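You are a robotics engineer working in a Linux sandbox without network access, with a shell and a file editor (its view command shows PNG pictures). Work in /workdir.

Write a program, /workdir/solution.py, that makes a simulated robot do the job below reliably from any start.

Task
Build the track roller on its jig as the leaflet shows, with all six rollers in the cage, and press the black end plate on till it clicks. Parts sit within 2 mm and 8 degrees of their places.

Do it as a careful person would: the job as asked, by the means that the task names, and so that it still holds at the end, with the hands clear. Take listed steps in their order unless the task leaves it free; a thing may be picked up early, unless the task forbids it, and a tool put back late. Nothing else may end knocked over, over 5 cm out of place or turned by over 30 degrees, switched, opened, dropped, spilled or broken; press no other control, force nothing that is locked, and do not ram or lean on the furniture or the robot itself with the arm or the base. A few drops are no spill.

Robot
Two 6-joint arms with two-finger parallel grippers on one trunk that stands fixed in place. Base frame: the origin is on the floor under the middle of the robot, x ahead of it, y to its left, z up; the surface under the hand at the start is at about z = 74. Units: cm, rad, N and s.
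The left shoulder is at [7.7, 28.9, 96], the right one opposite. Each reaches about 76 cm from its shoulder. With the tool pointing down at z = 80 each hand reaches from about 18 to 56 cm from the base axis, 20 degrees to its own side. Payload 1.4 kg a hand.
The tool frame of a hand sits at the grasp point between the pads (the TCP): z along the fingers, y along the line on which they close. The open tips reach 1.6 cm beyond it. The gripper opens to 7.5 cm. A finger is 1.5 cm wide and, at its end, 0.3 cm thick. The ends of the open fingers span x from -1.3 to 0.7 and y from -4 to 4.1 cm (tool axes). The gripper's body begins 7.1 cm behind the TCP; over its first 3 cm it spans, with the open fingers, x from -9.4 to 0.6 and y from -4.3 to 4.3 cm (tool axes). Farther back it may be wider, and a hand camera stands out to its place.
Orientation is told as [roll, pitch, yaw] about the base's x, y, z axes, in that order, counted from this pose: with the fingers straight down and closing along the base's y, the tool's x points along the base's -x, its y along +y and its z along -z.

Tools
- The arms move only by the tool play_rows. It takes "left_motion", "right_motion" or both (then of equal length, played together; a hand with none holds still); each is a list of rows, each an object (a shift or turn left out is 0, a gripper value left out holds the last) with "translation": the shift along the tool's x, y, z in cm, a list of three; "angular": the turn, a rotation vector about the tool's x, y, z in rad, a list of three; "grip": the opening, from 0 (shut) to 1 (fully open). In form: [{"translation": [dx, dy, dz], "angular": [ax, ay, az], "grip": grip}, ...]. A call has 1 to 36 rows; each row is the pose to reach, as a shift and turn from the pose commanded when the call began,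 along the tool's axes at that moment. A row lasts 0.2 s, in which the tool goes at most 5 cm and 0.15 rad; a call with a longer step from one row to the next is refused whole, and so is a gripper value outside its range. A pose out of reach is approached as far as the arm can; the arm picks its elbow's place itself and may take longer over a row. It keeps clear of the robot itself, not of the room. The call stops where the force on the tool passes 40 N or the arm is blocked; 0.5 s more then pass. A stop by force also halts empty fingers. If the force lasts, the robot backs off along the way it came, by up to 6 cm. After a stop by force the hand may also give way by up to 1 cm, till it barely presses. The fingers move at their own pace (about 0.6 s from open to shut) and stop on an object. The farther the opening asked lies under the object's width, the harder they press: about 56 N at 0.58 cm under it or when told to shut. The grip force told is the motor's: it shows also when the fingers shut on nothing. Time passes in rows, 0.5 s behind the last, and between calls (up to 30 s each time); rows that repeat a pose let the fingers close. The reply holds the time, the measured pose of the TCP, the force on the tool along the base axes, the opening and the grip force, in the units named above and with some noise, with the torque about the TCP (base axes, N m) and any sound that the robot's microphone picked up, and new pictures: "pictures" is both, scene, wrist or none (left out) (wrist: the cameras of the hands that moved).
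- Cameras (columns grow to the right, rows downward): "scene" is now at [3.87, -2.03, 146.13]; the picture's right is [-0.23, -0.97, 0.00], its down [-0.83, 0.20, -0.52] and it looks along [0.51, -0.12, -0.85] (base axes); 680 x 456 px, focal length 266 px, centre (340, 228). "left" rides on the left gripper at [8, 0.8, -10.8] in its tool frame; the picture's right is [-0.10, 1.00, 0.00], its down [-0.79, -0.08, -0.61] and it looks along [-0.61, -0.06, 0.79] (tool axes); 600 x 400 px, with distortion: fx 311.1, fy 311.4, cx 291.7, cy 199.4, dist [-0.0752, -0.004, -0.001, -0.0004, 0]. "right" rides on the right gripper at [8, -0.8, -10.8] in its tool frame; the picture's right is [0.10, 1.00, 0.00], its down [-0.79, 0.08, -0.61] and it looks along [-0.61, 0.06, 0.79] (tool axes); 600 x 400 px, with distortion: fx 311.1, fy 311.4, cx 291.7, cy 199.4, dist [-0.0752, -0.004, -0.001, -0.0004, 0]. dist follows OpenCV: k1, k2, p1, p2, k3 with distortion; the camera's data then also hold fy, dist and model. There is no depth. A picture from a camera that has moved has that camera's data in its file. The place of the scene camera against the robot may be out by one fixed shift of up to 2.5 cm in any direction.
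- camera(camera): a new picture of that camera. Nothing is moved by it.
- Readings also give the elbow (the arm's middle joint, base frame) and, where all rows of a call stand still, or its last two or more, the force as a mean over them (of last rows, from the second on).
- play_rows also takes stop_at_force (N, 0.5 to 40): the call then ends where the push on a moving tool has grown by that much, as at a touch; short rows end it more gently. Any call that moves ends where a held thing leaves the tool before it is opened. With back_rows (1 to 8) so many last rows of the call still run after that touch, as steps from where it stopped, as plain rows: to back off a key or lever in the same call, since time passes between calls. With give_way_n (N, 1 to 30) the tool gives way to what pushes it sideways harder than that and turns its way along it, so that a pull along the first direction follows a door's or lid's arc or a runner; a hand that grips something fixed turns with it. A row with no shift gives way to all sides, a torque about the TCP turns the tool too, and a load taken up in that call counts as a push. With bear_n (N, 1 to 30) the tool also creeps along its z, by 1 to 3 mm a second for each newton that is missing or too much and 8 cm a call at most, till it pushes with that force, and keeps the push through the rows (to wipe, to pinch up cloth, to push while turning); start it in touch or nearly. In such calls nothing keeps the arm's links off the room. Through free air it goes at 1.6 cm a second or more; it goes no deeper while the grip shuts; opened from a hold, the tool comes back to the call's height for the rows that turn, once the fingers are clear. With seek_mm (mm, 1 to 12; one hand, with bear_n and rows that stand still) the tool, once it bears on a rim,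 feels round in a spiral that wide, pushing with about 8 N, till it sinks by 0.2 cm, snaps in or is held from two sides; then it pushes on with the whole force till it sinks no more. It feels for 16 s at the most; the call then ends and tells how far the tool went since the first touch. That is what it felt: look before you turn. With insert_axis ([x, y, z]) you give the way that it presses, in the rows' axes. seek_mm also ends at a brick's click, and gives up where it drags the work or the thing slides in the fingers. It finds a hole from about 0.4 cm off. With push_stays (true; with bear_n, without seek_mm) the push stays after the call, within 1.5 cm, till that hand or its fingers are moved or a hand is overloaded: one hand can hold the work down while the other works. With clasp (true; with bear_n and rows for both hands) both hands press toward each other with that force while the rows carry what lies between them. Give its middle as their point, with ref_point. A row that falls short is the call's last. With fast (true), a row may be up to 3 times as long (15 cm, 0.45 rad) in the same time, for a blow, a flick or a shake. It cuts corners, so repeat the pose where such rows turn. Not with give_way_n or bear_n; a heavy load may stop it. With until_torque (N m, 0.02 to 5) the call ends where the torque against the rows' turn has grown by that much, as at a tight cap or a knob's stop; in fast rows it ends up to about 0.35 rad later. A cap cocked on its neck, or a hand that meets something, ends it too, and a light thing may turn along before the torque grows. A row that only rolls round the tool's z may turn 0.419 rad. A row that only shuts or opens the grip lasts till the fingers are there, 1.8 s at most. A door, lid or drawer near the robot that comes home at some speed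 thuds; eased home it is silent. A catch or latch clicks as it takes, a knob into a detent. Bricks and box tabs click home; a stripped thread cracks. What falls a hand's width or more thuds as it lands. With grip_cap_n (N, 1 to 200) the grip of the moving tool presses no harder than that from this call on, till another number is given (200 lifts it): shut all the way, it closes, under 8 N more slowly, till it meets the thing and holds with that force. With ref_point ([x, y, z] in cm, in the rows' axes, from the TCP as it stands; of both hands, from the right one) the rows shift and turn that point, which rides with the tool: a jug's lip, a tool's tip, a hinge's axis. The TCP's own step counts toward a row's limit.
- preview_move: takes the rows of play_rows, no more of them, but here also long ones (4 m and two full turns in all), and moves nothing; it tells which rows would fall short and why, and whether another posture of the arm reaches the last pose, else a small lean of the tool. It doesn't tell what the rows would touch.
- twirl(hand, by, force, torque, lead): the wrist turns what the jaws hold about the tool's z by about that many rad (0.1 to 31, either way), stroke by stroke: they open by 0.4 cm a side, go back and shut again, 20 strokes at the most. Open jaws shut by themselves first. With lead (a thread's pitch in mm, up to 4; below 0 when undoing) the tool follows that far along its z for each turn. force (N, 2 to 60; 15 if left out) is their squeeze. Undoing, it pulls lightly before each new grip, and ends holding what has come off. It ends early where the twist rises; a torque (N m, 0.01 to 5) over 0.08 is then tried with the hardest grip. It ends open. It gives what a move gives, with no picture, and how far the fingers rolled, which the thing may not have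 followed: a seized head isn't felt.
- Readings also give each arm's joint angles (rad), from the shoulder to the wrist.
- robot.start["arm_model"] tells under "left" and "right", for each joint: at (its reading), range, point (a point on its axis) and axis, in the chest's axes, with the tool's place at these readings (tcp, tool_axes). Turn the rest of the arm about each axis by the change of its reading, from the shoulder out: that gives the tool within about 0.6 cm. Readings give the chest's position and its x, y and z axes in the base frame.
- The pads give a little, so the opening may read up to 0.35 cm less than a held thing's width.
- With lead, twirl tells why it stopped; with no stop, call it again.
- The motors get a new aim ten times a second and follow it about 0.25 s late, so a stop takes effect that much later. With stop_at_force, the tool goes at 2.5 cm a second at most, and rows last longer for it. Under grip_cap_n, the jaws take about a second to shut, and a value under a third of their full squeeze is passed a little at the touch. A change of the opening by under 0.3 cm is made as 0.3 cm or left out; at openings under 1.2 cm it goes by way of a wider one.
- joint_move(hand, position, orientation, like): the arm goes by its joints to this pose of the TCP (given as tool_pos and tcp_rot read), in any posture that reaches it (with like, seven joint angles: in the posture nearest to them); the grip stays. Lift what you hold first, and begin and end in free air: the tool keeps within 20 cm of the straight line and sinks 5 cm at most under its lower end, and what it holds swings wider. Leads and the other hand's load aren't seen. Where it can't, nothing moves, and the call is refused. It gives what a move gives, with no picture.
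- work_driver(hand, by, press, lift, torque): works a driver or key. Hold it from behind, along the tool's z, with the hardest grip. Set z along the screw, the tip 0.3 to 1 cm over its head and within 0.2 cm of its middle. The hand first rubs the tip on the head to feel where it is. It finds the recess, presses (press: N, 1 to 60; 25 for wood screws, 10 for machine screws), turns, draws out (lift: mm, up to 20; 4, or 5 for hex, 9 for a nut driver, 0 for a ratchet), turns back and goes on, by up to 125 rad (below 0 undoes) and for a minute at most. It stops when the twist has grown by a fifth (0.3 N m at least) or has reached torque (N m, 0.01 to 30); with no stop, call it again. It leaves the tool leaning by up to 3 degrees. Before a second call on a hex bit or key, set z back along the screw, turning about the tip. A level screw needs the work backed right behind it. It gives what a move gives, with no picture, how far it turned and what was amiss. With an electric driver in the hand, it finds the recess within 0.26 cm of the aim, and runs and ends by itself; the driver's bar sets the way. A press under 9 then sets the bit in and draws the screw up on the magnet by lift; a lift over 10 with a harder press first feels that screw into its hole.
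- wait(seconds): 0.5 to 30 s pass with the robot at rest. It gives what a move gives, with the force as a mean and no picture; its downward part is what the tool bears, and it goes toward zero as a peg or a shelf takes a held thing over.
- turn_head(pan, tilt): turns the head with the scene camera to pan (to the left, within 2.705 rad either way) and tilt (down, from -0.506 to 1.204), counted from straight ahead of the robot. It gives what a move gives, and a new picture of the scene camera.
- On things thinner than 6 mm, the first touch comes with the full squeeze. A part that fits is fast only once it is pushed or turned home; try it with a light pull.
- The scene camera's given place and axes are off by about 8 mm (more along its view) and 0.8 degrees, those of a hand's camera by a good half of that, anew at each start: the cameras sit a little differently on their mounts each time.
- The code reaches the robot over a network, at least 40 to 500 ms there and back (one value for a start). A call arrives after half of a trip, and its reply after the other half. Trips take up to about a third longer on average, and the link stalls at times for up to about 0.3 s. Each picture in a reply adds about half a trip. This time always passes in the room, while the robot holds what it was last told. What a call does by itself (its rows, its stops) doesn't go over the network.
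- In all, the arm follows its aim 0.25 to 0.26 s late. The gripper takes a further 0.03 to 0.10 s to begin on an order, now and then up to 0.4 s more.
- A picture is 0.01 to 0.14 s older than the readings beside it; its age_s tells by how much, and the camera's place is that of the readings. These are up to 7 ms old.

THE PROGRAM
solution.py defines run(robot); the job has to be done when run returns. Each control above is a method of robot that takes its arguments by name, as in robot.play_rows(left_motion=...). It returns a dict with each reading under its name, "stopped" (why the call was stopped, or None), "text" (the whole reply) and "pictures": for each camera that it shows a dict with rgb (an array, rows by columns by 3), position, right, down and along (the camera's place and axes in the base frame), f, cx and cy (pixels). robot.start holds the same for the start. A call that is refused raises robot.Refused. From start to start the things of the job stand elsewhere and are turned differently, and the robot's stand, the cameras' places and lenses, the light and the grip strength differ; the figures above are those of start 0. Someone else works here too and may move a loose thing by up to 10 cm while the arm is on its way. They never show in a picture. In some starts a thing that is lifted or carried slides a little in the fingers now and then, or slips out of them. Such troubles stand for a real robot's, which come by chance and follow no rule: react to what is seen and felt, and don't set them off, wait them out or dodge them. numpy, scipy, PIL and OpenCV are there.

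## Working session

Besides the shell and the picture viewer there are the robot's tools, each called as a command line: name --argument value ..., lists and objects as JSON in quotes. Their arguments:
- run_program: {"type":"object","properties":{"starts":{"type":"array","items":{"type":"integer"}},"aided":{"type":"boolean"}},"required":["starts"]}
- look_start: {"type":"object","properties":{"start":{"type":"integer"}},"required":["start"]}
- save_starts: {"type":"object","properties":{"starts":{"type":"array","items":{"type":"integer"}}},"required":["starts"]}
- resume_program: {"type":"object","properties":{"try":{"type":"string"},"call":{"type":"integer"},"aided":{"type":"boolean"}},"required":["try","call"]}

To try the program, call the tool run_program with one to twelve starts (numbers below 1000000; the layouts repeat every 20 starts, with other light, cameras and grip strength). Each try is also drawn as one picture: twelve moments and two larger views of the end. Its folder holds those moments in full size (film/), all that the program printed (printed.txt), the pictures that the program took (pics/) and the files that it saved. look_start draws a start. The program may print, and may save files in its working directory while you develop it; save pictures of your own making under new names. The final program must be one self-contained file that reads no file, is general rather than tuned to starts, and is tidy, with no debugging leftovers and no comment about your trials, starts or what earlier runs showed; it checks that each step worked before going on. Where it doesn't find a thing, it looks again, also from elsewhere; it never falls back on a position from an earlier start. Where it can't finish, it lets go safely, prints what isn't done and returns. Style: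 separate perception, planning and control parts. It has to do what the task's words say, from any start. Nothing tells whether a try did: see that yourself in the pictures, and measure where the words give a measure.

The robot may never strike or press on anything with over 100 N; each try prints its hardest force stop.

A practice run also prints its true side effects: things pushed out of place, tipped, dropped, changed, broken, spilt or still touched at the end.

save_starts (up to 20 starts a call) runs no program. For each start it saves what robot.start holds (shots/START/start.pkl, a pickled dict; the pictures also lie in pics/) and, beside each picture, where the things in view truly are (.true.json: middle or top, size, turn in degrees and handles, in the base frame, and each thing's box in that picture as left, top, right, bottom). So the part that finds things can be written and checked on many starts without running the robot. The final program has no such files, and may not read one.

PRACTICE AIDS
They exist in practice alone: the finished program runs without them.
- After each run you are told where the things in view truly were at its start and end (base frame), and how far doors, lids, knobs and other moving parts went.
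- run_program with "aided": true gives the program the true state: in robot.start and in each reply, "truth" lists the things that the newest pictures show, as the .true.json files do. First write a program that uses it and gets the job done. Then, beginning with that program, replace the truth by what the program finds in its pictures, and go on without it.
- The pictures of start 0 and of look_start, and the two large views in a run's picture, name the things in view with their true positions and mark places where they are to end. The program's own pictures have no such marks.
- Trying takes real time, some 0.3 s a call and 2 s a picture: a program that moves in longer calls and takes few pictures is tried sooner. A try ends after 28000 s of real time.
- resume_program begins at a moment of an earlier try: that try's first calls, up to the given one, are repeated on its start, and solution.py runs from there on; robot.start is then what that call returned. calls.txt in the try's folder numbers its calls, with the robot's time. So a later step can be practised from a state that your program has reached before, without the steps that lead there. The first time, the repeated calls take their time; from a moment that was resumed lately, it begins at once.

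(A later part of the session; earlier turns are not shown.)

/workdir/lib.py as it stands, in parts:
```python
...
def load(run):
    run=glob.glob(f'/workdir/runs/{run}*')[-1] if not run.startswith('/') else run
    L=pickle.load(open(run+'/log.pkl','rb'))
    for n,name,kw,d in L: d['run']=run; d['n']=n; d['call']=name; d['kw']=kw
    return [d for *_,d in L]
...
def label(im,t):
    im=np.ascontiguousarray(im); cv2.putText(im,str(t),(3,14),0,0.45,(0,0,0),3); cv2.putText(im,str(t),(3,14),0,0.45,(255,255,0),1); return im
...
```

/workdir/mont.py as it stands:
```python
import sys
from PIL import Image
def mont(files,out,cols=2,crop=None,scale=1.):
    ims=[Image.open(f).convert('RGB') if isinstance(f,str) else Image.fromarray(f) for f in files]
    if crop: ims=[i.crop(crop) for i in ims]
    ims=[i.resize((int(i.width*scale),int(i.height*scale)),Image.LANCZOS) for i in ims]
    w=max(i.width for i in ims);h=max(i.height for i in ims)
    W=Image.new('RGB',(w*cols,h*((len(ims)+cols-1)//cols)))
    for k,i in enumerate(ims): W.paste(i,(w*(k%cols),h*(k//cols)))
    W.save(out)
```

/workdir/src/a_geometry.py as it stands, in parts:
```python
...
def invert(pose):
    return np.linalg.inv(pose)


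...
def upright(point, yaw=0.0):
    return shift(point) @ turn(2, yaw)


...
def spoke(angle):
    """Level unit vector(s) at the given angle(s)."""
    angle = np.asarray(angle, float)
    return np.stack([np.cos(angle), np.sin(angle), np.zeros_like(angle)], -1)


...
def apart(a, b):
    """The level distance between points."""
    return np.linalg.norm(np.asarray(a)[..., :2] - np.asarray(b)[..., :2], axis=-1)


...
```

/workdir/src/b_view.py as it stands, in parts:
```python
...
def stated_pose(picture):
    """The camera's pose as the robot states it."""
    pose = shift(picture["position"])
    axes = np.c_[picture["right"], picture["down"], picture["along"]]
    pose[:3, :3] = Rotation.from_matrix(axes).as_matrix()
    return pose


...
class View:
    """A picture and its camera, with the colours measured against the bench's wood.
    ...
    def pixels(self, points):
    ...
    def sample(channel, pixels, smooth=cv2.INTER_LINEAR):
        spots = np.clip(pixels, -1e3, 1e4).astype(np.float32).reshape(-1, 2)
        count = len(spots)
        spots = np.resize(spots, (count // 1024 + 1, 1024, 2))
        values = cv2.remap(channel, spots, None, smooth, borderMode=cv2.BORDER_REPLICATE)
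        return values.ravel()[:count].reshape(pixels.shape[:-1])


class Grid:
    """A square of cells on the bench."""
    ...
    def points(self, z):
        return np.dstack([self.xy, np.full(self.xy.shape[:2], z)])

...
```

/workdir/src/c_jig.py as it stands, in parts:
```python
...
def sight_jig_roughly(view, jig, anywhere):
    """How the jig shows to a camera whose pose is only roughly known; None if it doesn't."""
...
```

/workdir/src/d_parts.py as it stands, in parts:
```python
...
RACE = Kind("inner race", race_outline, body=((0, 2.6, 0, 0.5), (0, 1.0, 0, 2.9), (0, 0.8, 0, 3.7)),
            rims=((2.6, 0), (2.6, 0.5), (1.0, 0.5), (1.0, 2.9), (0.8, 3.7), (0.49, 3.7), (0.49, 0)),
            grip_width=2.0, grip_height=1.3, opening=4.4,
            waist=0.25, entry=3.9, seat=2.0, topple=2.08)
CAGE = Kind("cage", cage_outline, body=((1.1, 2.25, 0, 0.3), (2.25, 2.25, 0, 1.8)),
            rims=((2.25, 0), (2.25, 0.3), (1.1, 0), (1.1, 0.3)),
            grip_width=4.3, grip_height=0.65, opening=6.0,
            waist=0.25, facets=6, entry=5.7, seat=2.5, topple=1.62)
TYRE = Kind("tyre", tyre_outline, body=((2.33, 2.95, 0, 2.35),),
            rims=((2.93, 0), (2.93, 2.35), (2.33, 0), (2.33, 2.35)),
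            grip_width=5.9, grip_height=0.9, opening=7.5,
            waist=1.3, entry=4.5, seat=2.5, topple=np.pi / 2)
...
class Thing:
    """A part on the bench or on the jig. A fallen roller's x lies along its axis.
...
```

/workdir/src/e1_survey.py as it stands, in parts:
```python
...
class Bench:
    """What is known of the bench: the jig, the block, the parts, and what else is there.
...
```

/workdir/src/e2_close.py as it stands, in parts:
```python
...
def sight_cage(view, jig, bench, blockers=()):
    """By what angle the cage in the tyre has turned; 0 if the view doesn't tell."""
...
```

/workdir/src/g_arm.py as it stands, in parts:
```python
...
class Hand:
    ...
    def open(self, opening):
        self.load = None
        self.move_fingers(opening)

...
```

run_program --starts '[1500,1522,1543,1565,1587,1608,1630,1652,1674,1697,1719,1733]'

```text
start 1500: the program ran to its end; ended at 1465 s after 511 calls; force stops 0; side effects: none; picture: runs/043_start1500/film.png
truly, at the start (base frame, cm): flanged inner race middle [52.4, 16.5, 75.8], turned -125.0 degrees; brass cage middle [50.9, -0.3, 74.9], turned -179.0 degrees; steel tyre middle [56.6, -10.3, 75.2], turned 2.0 degrees; bearing roller middle [33.3, -2.2, 75.0], turned -107.0 degrees; bearing roller middle [56.3, 5.4, 75.0], turned 36.0 degrees; bearing roller middle [41.4, 8.9, 75.0], turned -5.0 degrees; bearing roller middle [60.7, -29.3, 75.0], turned 150.0 degrees; bearing roller middle [26.9, -22.4, 75.0], turned -19.0 degrees; bearing roller middle [35.5, -10.6, 75.0], turned -127.0 degrees; black end plate middle [54.2, -20.5, 74.4], turned 48.0 degrees; green hose plug middle [33.9, 28.9, 74.7], turned -180.0 degrees; roller block middle [42.3, -20.0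, 74.6], turned -90.0 degrees; blue hose plug middle [42.9, 26.4, 74.7], turned -180.0 degrees; green steel type middle [44.9, -35.3, 77.0], turned -90.0 degrees; red steel type middle [44.9, -39.7, 77.0], turned 0.0 degrees; purple steel type middle [49.7, -35.3, 77.0], turned -90.0 degrees
truly, at the end (base frame, cm): flanged inner race middle [43.8, -6.5, 77.8], turned -156.0 degrees; brass cage middle [43.8, -6.5, 77.4], turned 151.0 degrees; steel tyre middle [43.8, -6.5, 77.7], turned 2.0 degrees; bearing roller middle [43.7, -4.8, 77.8], turned -145.0 degrees; bearing roller middle [42.4, -7.3, 77.8], turned 26.0 degrees; bearing roller middle [42.3, -5.7, 77.8], turned -17.0 degrees; bearing roller middle [43.8, -8.2, 77.8], turned -159.0 degrees; bearing roller middle [45.2, -7.4, 77.8], turned 75.0 degrees; black end plate middle [43.8, -6.5, 79.3], turned 97.0 degrees; red hose plug middle [38.4, 41.9, 74.7], turned -180.0 degrees; red steel type middle [44.9, -39.7, 77.0], turned 0.0 degrees; green hose plug middle [33.9, 28.9, 74.7], turned -180.0 degrees; green steel type middle [44.9, -35.3, 77.0], turned -90.0 degrees; type block middle [47.3, -37.5, 75.1], turned -90.0 degrees; white steel type middle [49.7, -39.7, 77.0], turned -180.0 degrees; blue steel type middle [44.9, -66.3, 77.0], turned 0.0 degrees
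The track roller is built.

start 1522: the program ran to its end; ended at 1068 s after 433 calls; force stops 0; side effects: none; picture: runs/043_start1522/film.png
truly, at the start (base frame, cm): flanged inner race middle [23.1, -4.2, 75.8], turned 9.0 degrees; brass cage middle [27.1, 9.2, 74.9], turned 0.0 degrees; steel tyre middle [43.6, 14.6, 75.2], turned -7.0 degrees; bearing roller middle [50.3, 5.2, 75.0], turned -9.0 degrees; bearing roller middle [46.6, -4.9, 75.0], turned 47.0 degrees; bearing roller middle [45.8, -12.5, 75.0], turned 32.0 degrees; bearing roller middle [38.8, 5.4, 74.6], turned -12.0 degrees; bearing roller middle [40.1, -20.6, 75.0], turned 65.0 degrees; bearing roller middle [44.1, -23.7, 75.0], turned 18.0 degrees; black end plate middle [44.7, 1.2, 74.4], turned -108.0 degrees; red hose plug middle [28.4, 46.9, 74.7], turned -180.0 degrees; green steel type middle [34.9, -30.3, 77.0], turned -90.0 degrees; roller block middle [32.3, -15.0, 74.6], turned -90.0 degrees; purple steel type middle [39.7, -30.3, 77.0], turned -90.0 degrees; yellow hose plug middle [37.4, 44.9, 74.7], turned -180.0 degrees; red steel type middle [34.9, -34.7, 77.0], turned 0.0 degrees
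truly, at the end (base frame, cm): flanged inner race middle [33.8, -1.5, 77.8], turned 59.0 degrees; brass cage middle [33.7, -1.5, 77.4], turned 30.0 degrees; steel tyre middle [33.7, -1.5, 77.7], turned -38.0 degrees; bearing roller middle [32.3, -2.3, 77.8], turned -21.0 degrees; bearing roller middle [33.8, -3.2, 77.8], turned 48.0 degrees; bearing roller middle [32.3, -0.6, 77.8], turned 72.0 degrees; bearing roller middle [35.2, -0.6, 77.8], turned 19.0 degrees; bearing roller middle [35.2, -2.3, 77.8], turned -64.0 degrees; bearing roller middle [33.7, 0.2, 77.8], turned 18.0 degrees; black end plate middle [33.8, -1.5, 79.3], turned -98.0 degrees; red hose plug middle [28.4, 46.9, 74.7], turned -180.0 degrees; green hose plug middle [23.9, 33.9, 74.7], turned -180.0 degrees; red steel type middle [34.9, -34.7, 77.0], turned 0.0 degrees; blue steel type middle [34.9, -61.3, 77.0], turned 0.0 degrees; yellow hose plug middle [37.4, 44.9, 74.7], turned -180.0 degrees; green steel type middle [34.9, -30.3, 77.0], turned -90.0 degrees
The track roller is built.

start 1543: the program ran to its end; ended at 1253 s after 488 calls; force stops 0; side effects: none; picture: runs/043_start1543/film.png
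truly, at the start (base frame, cm): flanged inner race middle [33.6, 6.6, 75.8], turned -96.0 degrees; brass cage middle [18.5, 1.7, 74.9], turned 23.0 degrees; steel tyre middle [38.4, 19.1, 75.2], turned 153.0 degrees; bearing roller middle [44.1, 11.5, 75.0], turned -61.0 degrees; bearing roller middle [28.4, -12.7, 74.6], turned 80.0 degrees; bearing roller middle [26.7, 1.7, 75.0], turned 40.0 degrees; bearing roller middle [29.3, 18.7, 75.0], turned -102.0 degrees; bearing roller middle [25.8, -16.9, 75.0], turned -141.0 degrees; bearing roller middle [37.5, 12.3, 75.0], turned -9.0 degrees; black end plate middle [23.1, 10.8, 74.4], turned 65.0 degrees; blue hose plug middle [32.9, 31.4, 74.7], turned -180.0 degrees; roller block middle [36.7, -12.9, 74.6], turned -79.0 degrees; green hose plug middle [23.9, 33.9, 74.7], turned -180.0 degrees; yellow hose plug middle [37.4, 44.9, 74.7], turned -180.0 degrees; red hose plug middle [28.4, 46.9, 74.7], turned -180.0 degrees; green steel type middle [34.9, -30.3, 77.0], turned -90.0 degrees
truly, at the end (base frame, cm): flanged inner race middle [33.8, -1.5, 77.8], turned -66.0 degrees; steel tyre middle [33.8, -1.5, 77.7], turned 143.0 degrees; black end plate middle [33.8, -1.5, 79.3], turned 164.0 degrees; red hose plug middle [28.4, 46.9, 74.7], turned -180.0 degrees; green hose plug middle [23.9, 33.9, 74.7], turned -180.0 degrees; red steel type middle [34.9, -34.7, 77.0], turned 0.0 degrees; blue steel type middle [34.9, -61.3, 77.0], turned 0.0 degrees; yellow hose plug middle [37.4, 44.9, 74.7], turned -180.0 degrees; green steel type middle [34.9, -30.3, 77.0], turned -90.0 degrees; orange steel type middle [34.9, -65.7, 77.0], turned -90.0 degrees; blue hose plug middle [32.9, 31.4, 74.7], turned -180.0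 degrees; white steel type middle [39.7, -34.7, 77.0], turned -180.0 degrees; yellow steel type middle [39.7, -61.3, 77.0], turned -90.0 degrees; type block middle [37.3, -32.5, 75.1], turned -90.0 degrees; type block middle [37.3, -63.5, 75.1], turned -90.0 degrees; brass wedge middle [45.8, -53.0, 77.2], turned -90.0 degrees
The track roller is built.

start 1565: the program ran to its end; ended at 1818 s after 655 calls; force stops 0; side effects: none; picture: runs/043_start1565/film.png
truly, at the start (base frame, cm): flanged inner race middle [29.8, 15.5, 75.8], turned 60.0 degrees; brass cage middle [51.2, 12.9, 74.9], turned 57.0 degrees; steel tyre middle [39.9, 27.2, 75.2], turned -58.0 degrees; bearing roller middle [26.6, -2.7, 75.0], turned 120.0 degrees; bearing roller middle [26.1, 7.1, 75.0], turned -175.0 degrees; bearing roller middle [59.1, -4.8, 75.0], turned 134.0 degrees; bearing roller middle [57.8, -10.6, 75.0], turned -77.0 degrees; bearing roller middle [50.5, -4.8, 75.0], turned -139.0 degrees; bearing roller middle [41.1, 17.6, 75.0], turned 157.0 degrees; black end plate middle [51.0, 2.3, 74.4], turned 7.0 degrees; green hose plug middle [33.9, 38.9, 74.7], turned -180.0 degrees; red steel type middle [44.9, -29.7, 77.0], turned 0.0 degrees; blue hose plug middle [42.9, 36.4, 74.7], turned -180.0 degrees; blue steel type middle [44.9, -56.3, 77.0], turned 0.0 degrees; green steel type middle [44.9, -25.3, 77.0], turned -90.0 degrees; white steel type middle [49.7, -29.7, 77.0], turned -180.0 degrees
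truly, at the end (base frame, cm): flanged inner race middle [43.8, 3.5, 77.8], turned -23.0 degrees; steel tyre middle [43.9, 3.6, 77.7], turned -84.0 degrees; black end plate middle [43.8, 3.5, 79.3], turned -22.0 degrees; green hose plug middle [33.9, 38.9, 74.7], turned -180.0 degrees; red hose plug middle [38.4, 51.9, 74.7], turned -180.0 degrees; blue steel type middle [44.9, -56.3, 77.0], turned 0.0 degrees; orange steel type middle [44.9, -60.7, 77.0], turned -90.0 degrees; blue hose plug middle [42.9, 36.4, 74.7], turned -180.0 degrees; yellow hose plug middle [47.4, 49.9, 74.7], turned -180.0 degrees; red steel type middle [44.9, -29.7, 77.0], turned 0.0 degrees; type block middle [47.3, -58.5, 75.1], turned -90.0 degrees; yellow steel type middle [49.7, -56.3, 77.0], turned -90.0 degrees; green steel type middle [44.9, -25.3, 77.0], turned -90.0 degrees; white steel type middle [49.7, -29.7, 77.0], turned -180.0 degrees; type block middle [47.3, -27.5, 75.1], turned -90.0 degrees; brass wedge middle [55.8, -48.0, 77.2], turned -90.0 degrees
The track roller is built.

start 1587: the program ran to its end; ended at 1354 s after 514 calls; force stops 0; side effects: none; picture: runs/043_start1587/film.png
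truly, at the start (base frame, cm): flanged inner race middle [30.6, 2.8, 75.8], turned -67.0 degrees; brass cage middle [32.7, 14.1, 74.9], turned -91.0 degrees; steel tyre middle [44.4, 26.5, 75.2], turned -64.0 degrees; bearing roller middle [37.6, 6.3, 75.8], turned -151.0 degrees; bearing roller middle [42.0, 2.2, 75.8], turned -124.0 degrees; bearing roller middle [23.6, 12.9, 75.0], turned -15.0 degrees; bearing roller middle [48.9, -17.1, 75.0], turned 110.0 degrees; bearing roller middle [44.1, 8.3, 75.0], turned 52.0 degrees; bearing roller middle [52.5, -0.2, 75.0], turned 156.0 degrees; black end plate middle [50.1, -7.3, 74.4], turned -59.0 degrees; roller block middle [37.3, -10.0, 74.6], turned -90.0 degrees; green steel type middle [39.9, -25.3, 77.0], turned -90.0 degrees; blue hose plug middle [37.9, 36.4, 74.7], turned -180.0 degrees; green hose plug middle [28.9, 38.9, 74.7], turned -180.0 degrees; red steel type middle [39.9, -29.7, 77.0], turned 0.0 degrees; purple steel type middle [44.7, -25.3, 77.0], turned -90.0 degrees
truly, at the end (base frame, cm): flanged inner race middle [38.8, 3.5, 77.8], turned -97.0 degrees; steel tyre middle [38.9, 3.5, 77.7], turned -73.0 degrees; bearing roller middle [37.3, 4.3, 77.8], turned 150.0 degrees; black end plate middle [38.8, 3.5, 79.3], turned -39.0 degrees; green hose plug middle [28.9, 38.9, 74.7], turned -180.0 degrees; red hose plug middle [33.4, 51.9, 74.7], turned -180.0 degrees; blue steel type middle [39.9, -56.3, 77.0], turned 0.0 degrees; blue hose plug middle [37.9, 36.4, 74.7], turned -180.0 degrees; orange steel type middle [39.9, -60.7, 77.0], turned -90.0 degrees; yellow hose plug middle [42.4, 49.9, 74.7], turned -180.0 degrees; red steel type middle [39.9, -29.7, 77.0], turned 0.0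 degrees; yellow steel type middle [44.7, -56.3, 77.0], turned -90.0 degrees; type block middle [42.3, -58.5, 75.1], turned -90.0 degrees; green steel type middle [39.9, -25.3, 77.0], turned -90.0 degrees; white steel type middle [44.7, -29.7, 77.0], turned -180.0 degrees; brass wedge middle [50.8, -48.0, 77.2], turned -90.0 degrees
The track roller is built.

start 1608: the program ran to its end; ended at 2023 s after 718 calls; force stops 0; side effects: none; picture: runs/043_start1608/film.png
truly, at the start (base frame, cm): flanged inner race middle [46.5, 6.4, 75.8], turned 95.0 degrees; brass cage middle [26.1, -10.4, 74.9], turned 97.0 degrees; steel tyre middle [39.4, 17.4, 75.2], turned 73.0 degrees; bearing roller middle [35.9, -13.4, 74.6], turned -180.0 degrees; bearing roller middle [21.6, -3.5, 75.0], turned 96.0 degrees; bearing roller middle [49.5, -7.6, 75.0], turned 97.0 degrees; bearing roller middle [25.8, -3.7, 75.0], turned -120.0 degrees; bearing roller middle [45.8, -23.9, 75.0], turned 104.0 degrees; bearing roller middle [56.2, -11.5, 75.0], turned -179.0 degrees; black end plate middle [25.1, -23.2, 74.4], turned -53.0 degrees; blue hose plug middle [37.9, 26.4, 74.7], turned -180.0 degrees; roller block middle [37.3, -20.0, 74.6], turned -90.0 degrees; green hose plug middle [28.9, 28.9, 74.7], turned -180.0 degrees; green steel type middle [39.9, -35.3, 77.0], turned -90.0 degrees; purple steel type middle [44.7, -35.3, 77.0], turned -90.0 degrees; red steel type middle [39.9, -39.7, 77.0], turned 0.0 degrees
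truly, at the end (base frame, cm): steel tyre middle [38.9, -6.6, 77.7], turned 45.0 degrees; bearing roller middle [39.0, -8.3, 77.8], turned 18.0 degrees; black end plate middle [38.8, -6.5, 79.3], turned -92.0 degrees; red hose plug middle [33.4, 41.9, 74.7], turned -180.0 degrees; red steel type middle [39.9, -39.7, 77.0], turned 0.0 degrees; green hose plug middle [28.9, 28.9, 74.7], turned -180.0 degrees; green steel type middle [39.9, -35.3, 77.0], turned -90.0 degrees; white steel type middle [44.7, -39.7, 77.0], turned -180.0 degrees; yellow hose plug middle [42.4, 39.9, 74.7], turned -180.0 degrees; blue steel type middle [39.9, -66.3, 77.0], turned 0.0 degrees; type block middle [42.3, -37.5, 75.1], turned -90.0 degrees; purple steel type middle [44.7, -35.3, 77.0], turned -90.0 degrees; blue hose plug middle [37.9, 26.4, 74.7], turned -180.0 degrees; orange steel type middle [39.9, -70.7, 77.0], turned -90.0 degrees; yellow steel type middle [44.7, -66.3, 77.0], turned -90.0 degrees; type block middle [42.3, -68.5, 75.1], turned -90.0 degrees
The track roller is built.

start 1630: the program ran to its end; ended at 1321 s after 507 calls; force stops 0; side effects: none; picture: runs/043_start1630/film.png
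truly, at the start (base frame, cm): flanged inner race middle [56.7, 12.2, 75.8], turned 175.0 degrees; brass cage middle [30.5, 23.9, 74.9], turned -51.0 degrees; steel tyre middle [49.8, 21.0, 75.2], turned -103.0 degrees; bearing roller middle [26.3, 10.5, 75.0], turned -31.0 degrees; bearing roller middle [41.9, 27.3, 75.0], turned 70.0 degrees; bearing roller middle [39.3, 5.2, 75.8], turned 36.0 degrees; bearing roller middle [35.1, 5.7, 75.0], turned 13.0 degrees; bearing roller middle [37.2, -18.0, 75.0], turned 86.0 degrees; black end plate middle [31.1, -2.8, 74.4], turned -139.0 degrees; roller block middle [42.3, -5.0, 74.6], turned -90.0 degrees; green steel type middle [44.9, -20.3, 77.0], turned -90.0 degrees; blue hose plug middle [42.9, 41.4, 74.7], turned -180.0 degrees; green hose plug middle [33.9, 43.9, 74.7], turned -180.0 degrees; red steel type middle [44.9, -24.7, 77.0], turned 0.0 degrees; purple steel type middle [49.7, -20.3, 77.0], turned -90.0 degrees; type block middle [47.3, -22.5, 75.1], turned -90.0 degrees
truly, at the end (base frame, cm): flanged inner race middle [43.8, 8.5, 77.8], turned 165.0 degrees; steel tyre middle [43.8, 8.5, 77.7], turned -70.0 degrees; black end plate middle [43.8, 8.5, 79.3], turned -169.0 degrees; green hose plug middle [33.9, 43.9, 74.7], turned -180.0 degrees; red hose plug middle [38.4, 56.9, 74.7], turned -180.0 degrees; blue steel type middle [44.9, -51.3, 77.0], turned 0.0 degrees; blue hose plug middle [42.9, 41.4, 74.7], turned -180.0 degrees; orange steel type middle [44.9, -55.7, 77.0], turned -90.0 degrees; type block middle [47.3, -53.5, 75.1], turned -90.0 degrees; yellow hose plug middle [47.4, 54.9, 74.7], turned -180.0 degrees; yellow steel type middle [49.7, -51.3, 77.0], turned -90.0 degrees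; red steel type middle [44.9, -24.7, 77.0], turned 0.0 degrees; brass wedge middle [55.8, -43.0, 77.2], turned -90.0 degrees; green steel type middle [44.9, -20.3, 77.0], turned -90.0 degrees
The track roller is built.

start 1652: the program ran to its end; ended at 1255 s after 506 calls; force stops 0; side effects: none; picture: runs/043_start1652/film.png
truly, at the start (base frame, cm): flanged inner race middle [23.1, 27.4, 75.8], turned 24.0 degrees; brass cage middle [33.5, 21.0, 74.9], turned 107.0 degrees; steel tyre middle [33.4, 32.8, 75.2], turned 135.0 degrees; bearing roller middle [23.1, 18.6, 75.0], turned -96.0 degrees; bearing roller middle [38.7, 19.8, 75.0], turned 130.0 degrees; bearing roller middle [42.7, 9.8, 75.0], turned 101.0 degrees; bearing roller middle [41.2, 1.7, 75.0], turned 1.0 degrees; bearing roller middle [35.5, 11.8, 75.8], turned 55.0 degrees; bearing roller middle [46.3, -0.2, 75.0], turned -100.0 degrees; black end plate middle [18.7, -2.0, 74.4], turned -68.0 degrees; roller block middle [32.3, -5.0, 74.6], turned -90.0 degrees; green steel type middle [34.9, -20.3, 77.0], turned -90.0 degrees; blue hose plug middle [32.9, 41.4, 74.7], turned -180.0 degrees; green hose plug middle [23.9, 43.9, 74.7], turned -180.0 degrees; purple steel type middle [39.7, -20.3, 77.0], turned -90.0 degrees; red steel type middle [34.9, -24.7, 77.0], turned 0.0 degrees
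truly, at the end (base frame, cm): flanged inner race middle [33.8, 8.5, 77.8], turned -95.0 degrees; brass cage middle [33.8, 8.6, 77.4], turned 91.0 degrees; steel tyre middle [33.9, 8.6, 77.7], turned 146.0 degrees; bearing roller middle [35.3, 7.8, 77.8], turned -44.0 degrees; bearing roller middle [33.8, 10.3, 77.8], turned 151.0 degrees; bearing roller middle [32.3, 9.4, 77.8], turned 111.0 degrees; bearing roller middle [35.3, 9.4, 77.8], turned 160.0 degrees; bearing roller middle [33.9, 6.9, 77.8], turned 7.0 degrees; bearing roller middle [32.4, 7.6, 77.8], turned -111.0 degrees; black end plate middle [33.8, 8.5, 79.3], turned -119.0 degrees; green hose plug middle [23.9, 43.9, 74.7], turned -180.0 degrees; blue steel type middle [34.9, -51.3, 77.0], turned 0.0 degrees; red hose plug middle [28.4, 56.9, 74.7], turned -180.0 degrees; orange steel type middle [34.9, -55.7, 77.0], turned -90.0 degrees; blue hose plug middle [32.9, 41.4, 74.7], turned -180.0 degrees; yellow steel type middle [39.7, -51.3, 77.0], turned -90.0 degrees
The track roller is built.

start 1674: the program ran to its end; ended at 1610 s after 562 calls; force stops 0; side effects: none; picture: runs/043_start1674/film.png
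truly, at the start (base frame, cm): flanged inner race middle [37.8, 1.2, 75.8], turned 70.0 degrees; brass cage middle [48.9, 23.3, 74.9], turned -5.0 degrees; steel tyre middle [62.4, 4.3, 75.2], turned -165.0 degrees; bearing roller middle [32.3, -5.1, 75.0], turned 101.0 degrees; bearing roller middle [36.7, -12.1, 75.0], turned 63.0 degrees; bearing roller middle [46.2, -19.0, 75.0], turned 104.0 degrees; bearing roller middle [48.9, -3.7, 74.6], turned 179.0 degrees; bearing roller middle [55.8, 6.9, 75.0], turned -15.0 degrees; bearing roller middle [54.0, 15.8, 75.0], turned 26.0 degrees; black end plate middle [63.3, -7.1, 74.4], turned -46.0 degrees; roller block middle [47.3, -10.0, 74.6], turned -90.0 degrees; green steel type middle [49.9, -25.3, 77.0], turned -90.0 degrees; red steel type middle [49.9, -29.7, 77.0], turned 0.0 degrees; purple steel type middle [54.7, -25.3, 77.0], turned -90.0 degrees; type block middle [52.3, -27.5, 75.1], turned -90.0 degrees; white steel type middle [54.7, -29.7, 77.0], turned -180.0 degrees
truly, at the end (base frame, cm): flanged inner race middle [48.8, 3.5, 77.8], turned 80.0 degrees; steel tyre middle [48.9, 3.6, 77.7], turned -163.0 degrees; black end plate middle [48.8, 3.5, 79.3], turned -66.0 degrees; green hose plug middle [38.9, 38.9, 74.7], turned -180.0 degrees; red hose plug middle [43.4, 51.9, 74.7], turned -180.0 degrees; blue steel type middle [49.9, -56.3, 77.0], turned 0.0 degrees; blue hose plug middle [47.9, 36.4, 74.7], turned -180.0 degrees; orange steel type middle [49.9, -60.7, 77.0], turned -90.0 degrees; yellow hose plug middle [52.4, 49.9, 74.7], turned -180.0 degrees; red steel type middle [49.9, -29.7, 77.0], turned 0.0 degrees; type block middle [52.3, -58.5, 75.1], turned -90.0 degrees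; yellow steel type middle [54.7, -56.3, 77.0], turned -90.0 degrees
The track roller is built.

start 1697: the program ran to its end; ended at 1195 s after 469 calls; force stops 0; side effects: none; picture: runs/043_start1697/film.png
truly, at the start (base frame, cm): flanged inner race middle [45.9, 18.7, 75.8], turned -10.0 degrees; brass cage middle [40.5, -13.8, 74.9], turned -120.0 degrees; steel tyre middle [57.4, 10.8, 75.2], turned -57.0 degrees; bearing roller middle [33.2, -9.8, 75.0], turned 89.0 degrees; bearing roller middle [45.7, -20.5, 75.0], turned -162.0 degrees; bearing roller middle [53.6, -13.4, 75.0], turned -125.0 degrees; bearing roller middle [37.0, 11.1, 75.0], turned 168.0 degrees; bearing roller middle [33.9, 3.9, 75.0], turned 67.0 degrees; bearing roller middle [33.7, -0.9, 75.0], turned -76.0 degrees; black end plate middle [28.7, 7.0, 74.4], turned -75.0 degrees; blue hose plug middle [18.8, 27.8, 74.7], turned -135.0 degrees; roller block middle [51.1, -5.4, 74.6], turned -45.0 degrees; leaflet middle [61.1, 30.6, 87.3], turned -41.0 degrees; green steel type middle [63.8, -14.4, 77.0], turned -45.0 degrees; purple steel type middle [67.2, -11.0, 77.0], turned -45.0 degrees; red steel type middle [66.9, -17.5, 77.0], turned 45.0 degrees
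truly, at the end (base frame, cm): flanged inner race middle [42.6, 5.1, 77.8], turned -60.0 degrees; steel tyre middle [42.7, 5.1, 77.7], turned -69.0 degrees; black end plate middle [42.6, 5.1, 79.3], turned -84.0 degrees; hose chart middle [27.0, 65.9, 87.3], turned -45.0 degrees; blue hose plug middle [18.8, 27.8, 74.7], turned -135.0 degrees
The track roller is built.

start 1719: the program ran to its end; ended at 1235 s after 455 calls; force stops 0; side effects: none; picture: runs/043_start1719/film.png
truly, at the start (base frame, cm): flanged inner race middle [45.8, 3.8, 75.8], turned 175.0 degrees; brass cage middle [38.8, 26.2, 74.9], turned 38.0 degrees; steel tyre middle [47.0, 15.5, 75.2], turned -109.0 degrees; bearing roller middle [34.9, -24.8, 75.0], turned -79.0 degrees; bearing roller middle [30.4, -22.8, 75.0], turned 147.0 degrees; bearing roller middle [36.6, 1.2, 75.8], turned 172.0 degrees; bearing roller middle [42.1, 9.2, 75.0], turned -37.0 degrees; bearing roller middle [27.7, 3.6, 75.0], turned 37.0 degrees; bearing roller middle [23.7, -0.7, 75.0], turned -164.0 degrees; black end plate middle [44.2, -8.7, 74.4], turned -18.0 degrees; roller block middle [32.3, -15.0, 74.6], turned -90.0 degrees; green steel type middle [34.9, -30.3, 77.0], turned -90.0 degrees; purple steel type middle [39.7, -30.3, 77.0], turned -90.0 degrees; type block middle [37.3, -32.5, 75.1], turned -90.0 degrees; red steel type middle [34.9, -34.7, 77.0], turned 0.0 degrees; blue hose plug middle [32.9, 31.4, 74.7], turned -180.0 degrees
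truly, at the end (base frame, cm): flanged inner race middle [33.8, -1.5, 77.8], turned 165.0 degrees; steel tyre middle [33.8, -1.6, 77.7], turned -109.0 degrees; bearing roller middle [33.9, -3.2, 77.8], turned -7.0 degrees; bearing roller middle [32.4, -0.7, 77.8], turned -106.0 degrees; black end plate middle [33.8, -1.5, 79.3], turned 1.0 degrees; red hose plug middle [28.4, 46.9, 74.7], turned -180.0 degrees; red steel type middle [34.9, -34.7, 77.0], turned 0.0 degrees; green hose plug middle [23.9, 33.9, 74.7], turned -180.0 degrees; blue steel type middle [34.9, -61.3, 77.0], turned 0.0 degrees; green steel type middle [34.9, -30.3, 77.0], turned -90.0 degrees; yellow hose plug middle [37.4, 44.9, 74.7], turned -180.0 degrees; white steel type middle [39.7, -34.7, 77.0], turned -180.0 degrees; orange steel type middle [34.9, -65.7, 77.0], turned -90.0 degrees; yellow steel type middle [39.7, -61.3, 77.0], turned -90.0 degrees; type block middle [37.3, -32.5, 75.1], turned -90.0 degrees; type block middle [37.3, -63.5, 75.1], turned -90.0 degrees
The track roller is built.

start 1733: the program ran to its end; ended at 1064 s after 432 calls; force stops 0; side effects: none; picture: runs/043_start1733/film.png
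truly, at the start (base frame, cm): flanged inner race middle [20.7, -12.2, 75.8], turned 69.0 degrees; brass cage middle [43.7, 21.0, 74.9], turned 18.0 degrees; steel tyre middle [41.3, 30.7, 75.2], turned 60.0 degrees; bearing roller middle [47.4, 12.2, 75.0], turned 94.0 degrees; bearing roller middle [48.9, -12.8, 75.0], turned 150.0 degrees; bearing roller middle [26.2, 4.8, 75.0], turned -75.0 degrees; bearing roller middle [33.8, 21.9, 75.0], turned -161.0 degrees; bearing roller middle [29.2, 16.5, 75.0], turned 178.0 degrees; bearing roller middle [40.1, 8.4, 74.6], turned 89.0 degrees; black end plate middle [45.0, -5.4, 74.4], turned -149.0 degrees; green steel type middle [34.9, -20.3, 77.0], turned -90.0 degrees; roller block middle [32.3, -5.0, 74.6], turned -90.0 degrees; purple steel type middle [39.7, -20.3, 77.0], turned -90.0 degrees; red steel type middle [34.9, -24.7, 77.0], turned 0.0 degrees; type block middle [37.3, -22.5, 75.1], turned -90.0 degrees; white steel type middle [39.7, -24.7, 77.0], turned -180.0 degrees
truly, at the end (base frame, cm): flanged inner race middle [33.8, 8.5, 77.8], turned -51.0 degrees; brass cage middle [33.8, 8.5, 77.4], turned -30.0 degrees; steel tyre middle [33.9, 8.5, 77.7], turned 40.0 degrees; bearing roller middle [32.3, 7.7, 77.8], turned 54.0 degrees; bearing roller middle [32.4, 9.4, 77.8], turned -173.0 degrees; bearing roller middle [35.3, 9.4, 77.8], turned 44.0 degrees; bearing roller middle [33.8, 10.2, 77.8], turned -122.0 degrees; bearing roller middle [33.9, 6.9, 77.8], turned 168.0 degrees; bearing roller middle [35.4, 7.7, 77.8], turned 133.0 degrees; black end plate middle [33.8, 8.5, 79.3], turned -119.0 degrees; green hose plug middle [23.9, 43.9, 74.7], turned -180.0 degrees; blue steel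 type middle [34.9, -51.3, 77.0], turned 0.0 degrees; orange steel type middle [34.9, -55.7, 77.0], turned -90.0 degrees; red hose plug middle [28.4, 56.9, 74.7], turned -180.0 degrees; blue hose plug middle [32.9, 41.4, 74.7], turned -180.0 degrees; yellow steel type middle [39.7, -51.3, 77.0], turned -90.0 degrees
The track roller is built.
```

```bash
cd /workdir; python six.py 043 38.8 -6.5; grep -n -i "left the tool\|stopped" runs/043_*/calls.txt | cut -c1-200 | head -20; head -c 1500 runs/043_start1608/calls.txt; ls runs/043_start1608 ; cat tol.py
```

```text
1 4.8 s play_rows
2 9.9 s play_rows
3 11.2 s turn_head
4 13.7 s play_rows
5 21.9 s play_rows
6 25.4 s play_rows
7 26.3 s play_rows
8 28.6 s play_rows
9 32.1 s play_rows
10 33.0 s play_rows
11 36.1 s play_rows
12 39.5 s play_rows
13 40.4 s play_rows
14 42.7 s play_rows
15 46.2 s play_rows
16 47.1 s play_rows
17 48.8 s play_rows
18 52.3 s play_rows
19 53.1 s play_rows
20 55.9 s play_rows
21 59.4 s play_rows
22 60.2 s play_rows
23 63.4 s play_rows
24 66.9 s play_rows
25 67.8 s play_rows
26 72.8 s play_rows
27 76.2 s play_rows
28 77.1 s play_rows
29 80.6 s play_rows
30 84.1 s play_rows
31 84.9 s play_rows
32 88.3 s play_rows
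33 91.7 s play_rows
34 92.6 s play_rows
35 100.7 s play_rows
36 101.9 s play_rows
37 110.4 s play_rows
38 113.9 s play_rows
39 114.7 s play_rows
40 117.0 s play_rows
41 120.5 s play_rows
42 121.3 s play_rows
43 123.5 s play_rows
44 127.0 s play_rows
45 127.8 s play_rows
46 129.7 s play_rows
47 133.2 s play_rows
48 134.1 s play_rows
49 136.0 s play_rows
50 139.5 s play_rows
51 140.3 s play_rows
52 142.6 s play_rows
53 146.1 s play_rows
54 147.0 s play_rows
55 149.4 s play_rows
56 152.8 s play_rows
57 153.7 s play_rows
58 155.8 s play_rows
59 159.3 s play_rows
60 160.1 s play_rows
61 163.5 s play_rows
62 166.9 s play_rows
63 167.8 s play_rows
64 172.6 s play_rows
65 176.0 s play_rows
66 176.9 s play_rows
67 182.6 s play_rows
68 183.8 s play_rows
69 187.3 s play_rows
70 188.1 s play_rows
71 194.6 s play_rows
72 196.1 s play_rows
73 199.5 s play_rows
74 200.4 s pcalls.txt
film
film.png
pics
printed.txt
solution.py
from lib import *
import os
for run in sorted(sum((glob.glob('runs/%s*'%a) for a in sys.argv[1:]),[])):
    name=os.path.basename(run); L=load(name); P=[d for d in L if d['pictures'] and d.get('truth')]
    if 'built' not in open(run+'/printed.txt').read(): continue
    s=int(name.split('start')[1]); base=45 if s%20==17 else 0
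    last=None
    for d in P:
        T=truth(d); r=[t for t in T if t['name']=='flanged inner race']; cg=[t for t in T if t['name']=='brass cage']; ty=[t for t in T if t['name']=='steel tyre']
        if not (r and cg and ty): continue
        c=np.array(r[0]['centre']); R=[t for t in T if t['name']=='bearing roller' and apart(t['centre'],c)<2.0 and abs(t['centre'][2]-77.8)<0.12]
        if len(R)==6: last=(d['n'],c,cg[0],ty[0],R)
    if not last: print(name,'none'); continue
    n,c,cg,ty,R=last; p=np.array([t['centre'] for t in R]); yaw=np.radians(cg['yaw'])
    def dev(o,a): return max(min(apart(q,o+1.66*spoke(a+k*np.pi/3)) for k in range(6)) for q in p)
    print(name,n,len(L),'cage turn %.1f'%np.degrees(wrap(yaw-np.radians(base+30),np.pi/3)),'cage off %.2f tyre off %.2f'%(apart(cg['centre'],c),apart(ty['centre'],c)),'roller vs jig %.2f vs cage turn %.2f vs cage %.2f'%(dev(c,np.radians(base+30)),dev(c,yaw),dev(np.array(cg['centre']),yaw)),'tilt',max(min(t['tilt'],180-t['tilt']) for t in R))
```

View /workdir/a.png

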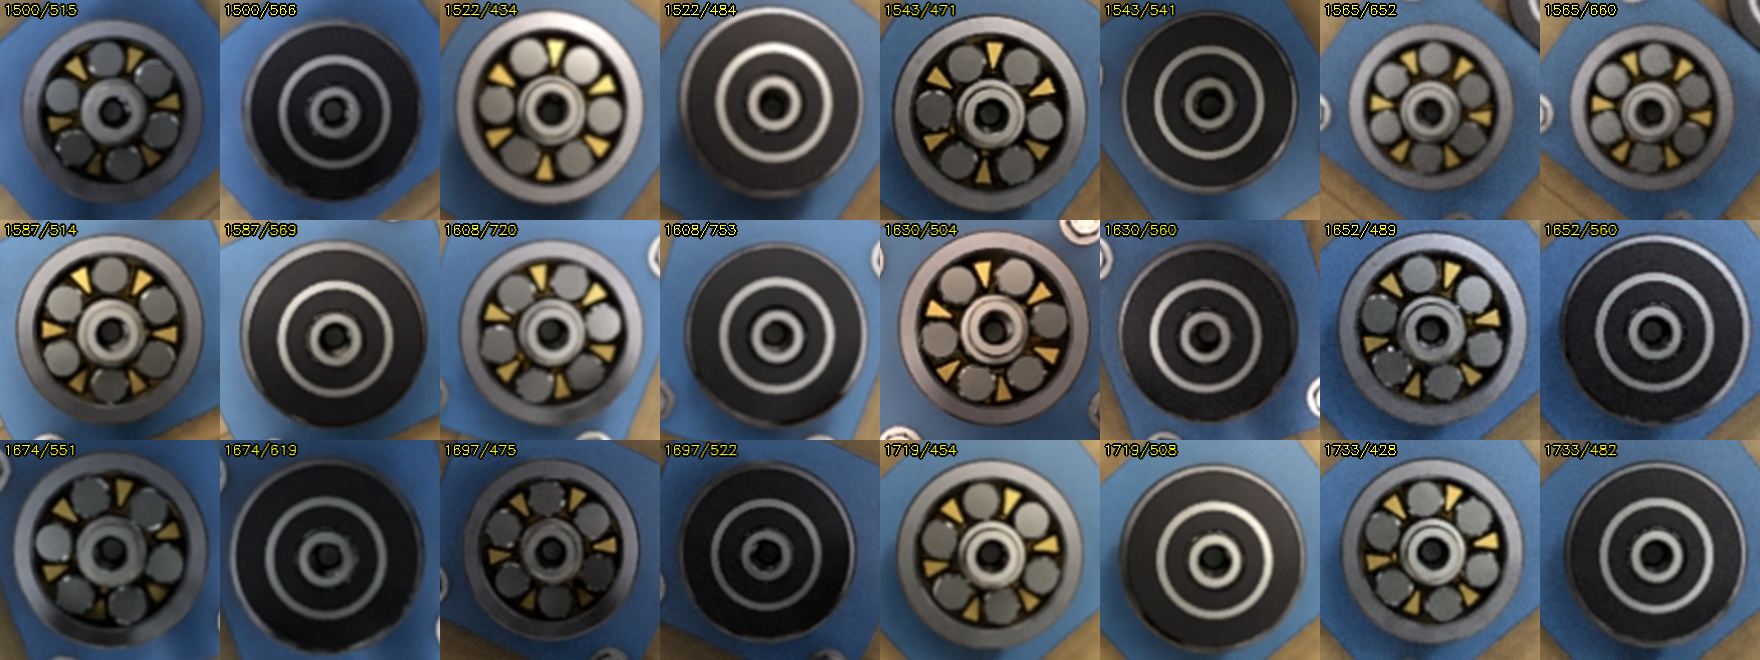

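```bash
cd /workdir; cat > t73.py <<'E'
# unaided run: cage turn over time, measured from the pictures
from lib import *
import os
run=glob.glob('runs/%s*'%sys.argv[1])[0]; ax=tuple(map(float,sys.argv[2:4])); J=upright(np.r_[ax,74],0)
B=Bench.__new__(Bench); B.jig=J; B.built=[Thing(k,J@upright(k.seat*Z,np.pi/6)) for k in (RACE,CAGE,TYRE)]
ims=[]
for f in sorted(glob.glob(run+'/pics/*[tT].json'),key=lambda f:int(os.path.basename(f).split('_')[0])):
    n=int(os.path.basename(f).split('_')[0])
    if n<int(sys.argv[4]): continue
    p=json.load(open(f)); P=np.r_[ax,78.5]; e=np.array(p['position']); dist=np.linalg.norm(e-P)
    if not 10<dist<29 or apart(e,P)>0.35*dist: continue
    p['rgb']=np.array(Image.open(f[:-4]+'png').convert('RGB')); v=View(p,stated_pose(p)); c=v.pixels(P)
    if abs(c[0]-292)>60 or not 40<c[1]<210: continue
    fit=sight_jig_roughly(v,J,anywhere=True)
    if fit is None: continue
    v=View(p,J@invert(fit.pose)@v.pose)
    a=np.degrees(sight_cage(v,J,B))
    G=Grid(ax,3.3,0.03); px=v.pixels(G.points(78.8))
    im=np.dstack([v.sample(p['rgb'][...,c].astype(np.float32),px,cv2.INTER_CUBIC) for c in range(3)]).clip(0,255).astype(np.uint8)
    for k in range(6):
        im[np.abs(apart(G.xy,P+1.66*spoke(np.pi/6+k*np.pi/3))-0.6)<0.015]=(255,0,0)
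    ims.append(label(im[::-1,::-1],'%d %.1f'%(n,a)))
mont(ims[-24:],'a.png',8)
E
python t73.py 043_start1608 38.8 -6.5 200; ls runs/043_start1608/pics | wc -l
```

```text
318
```

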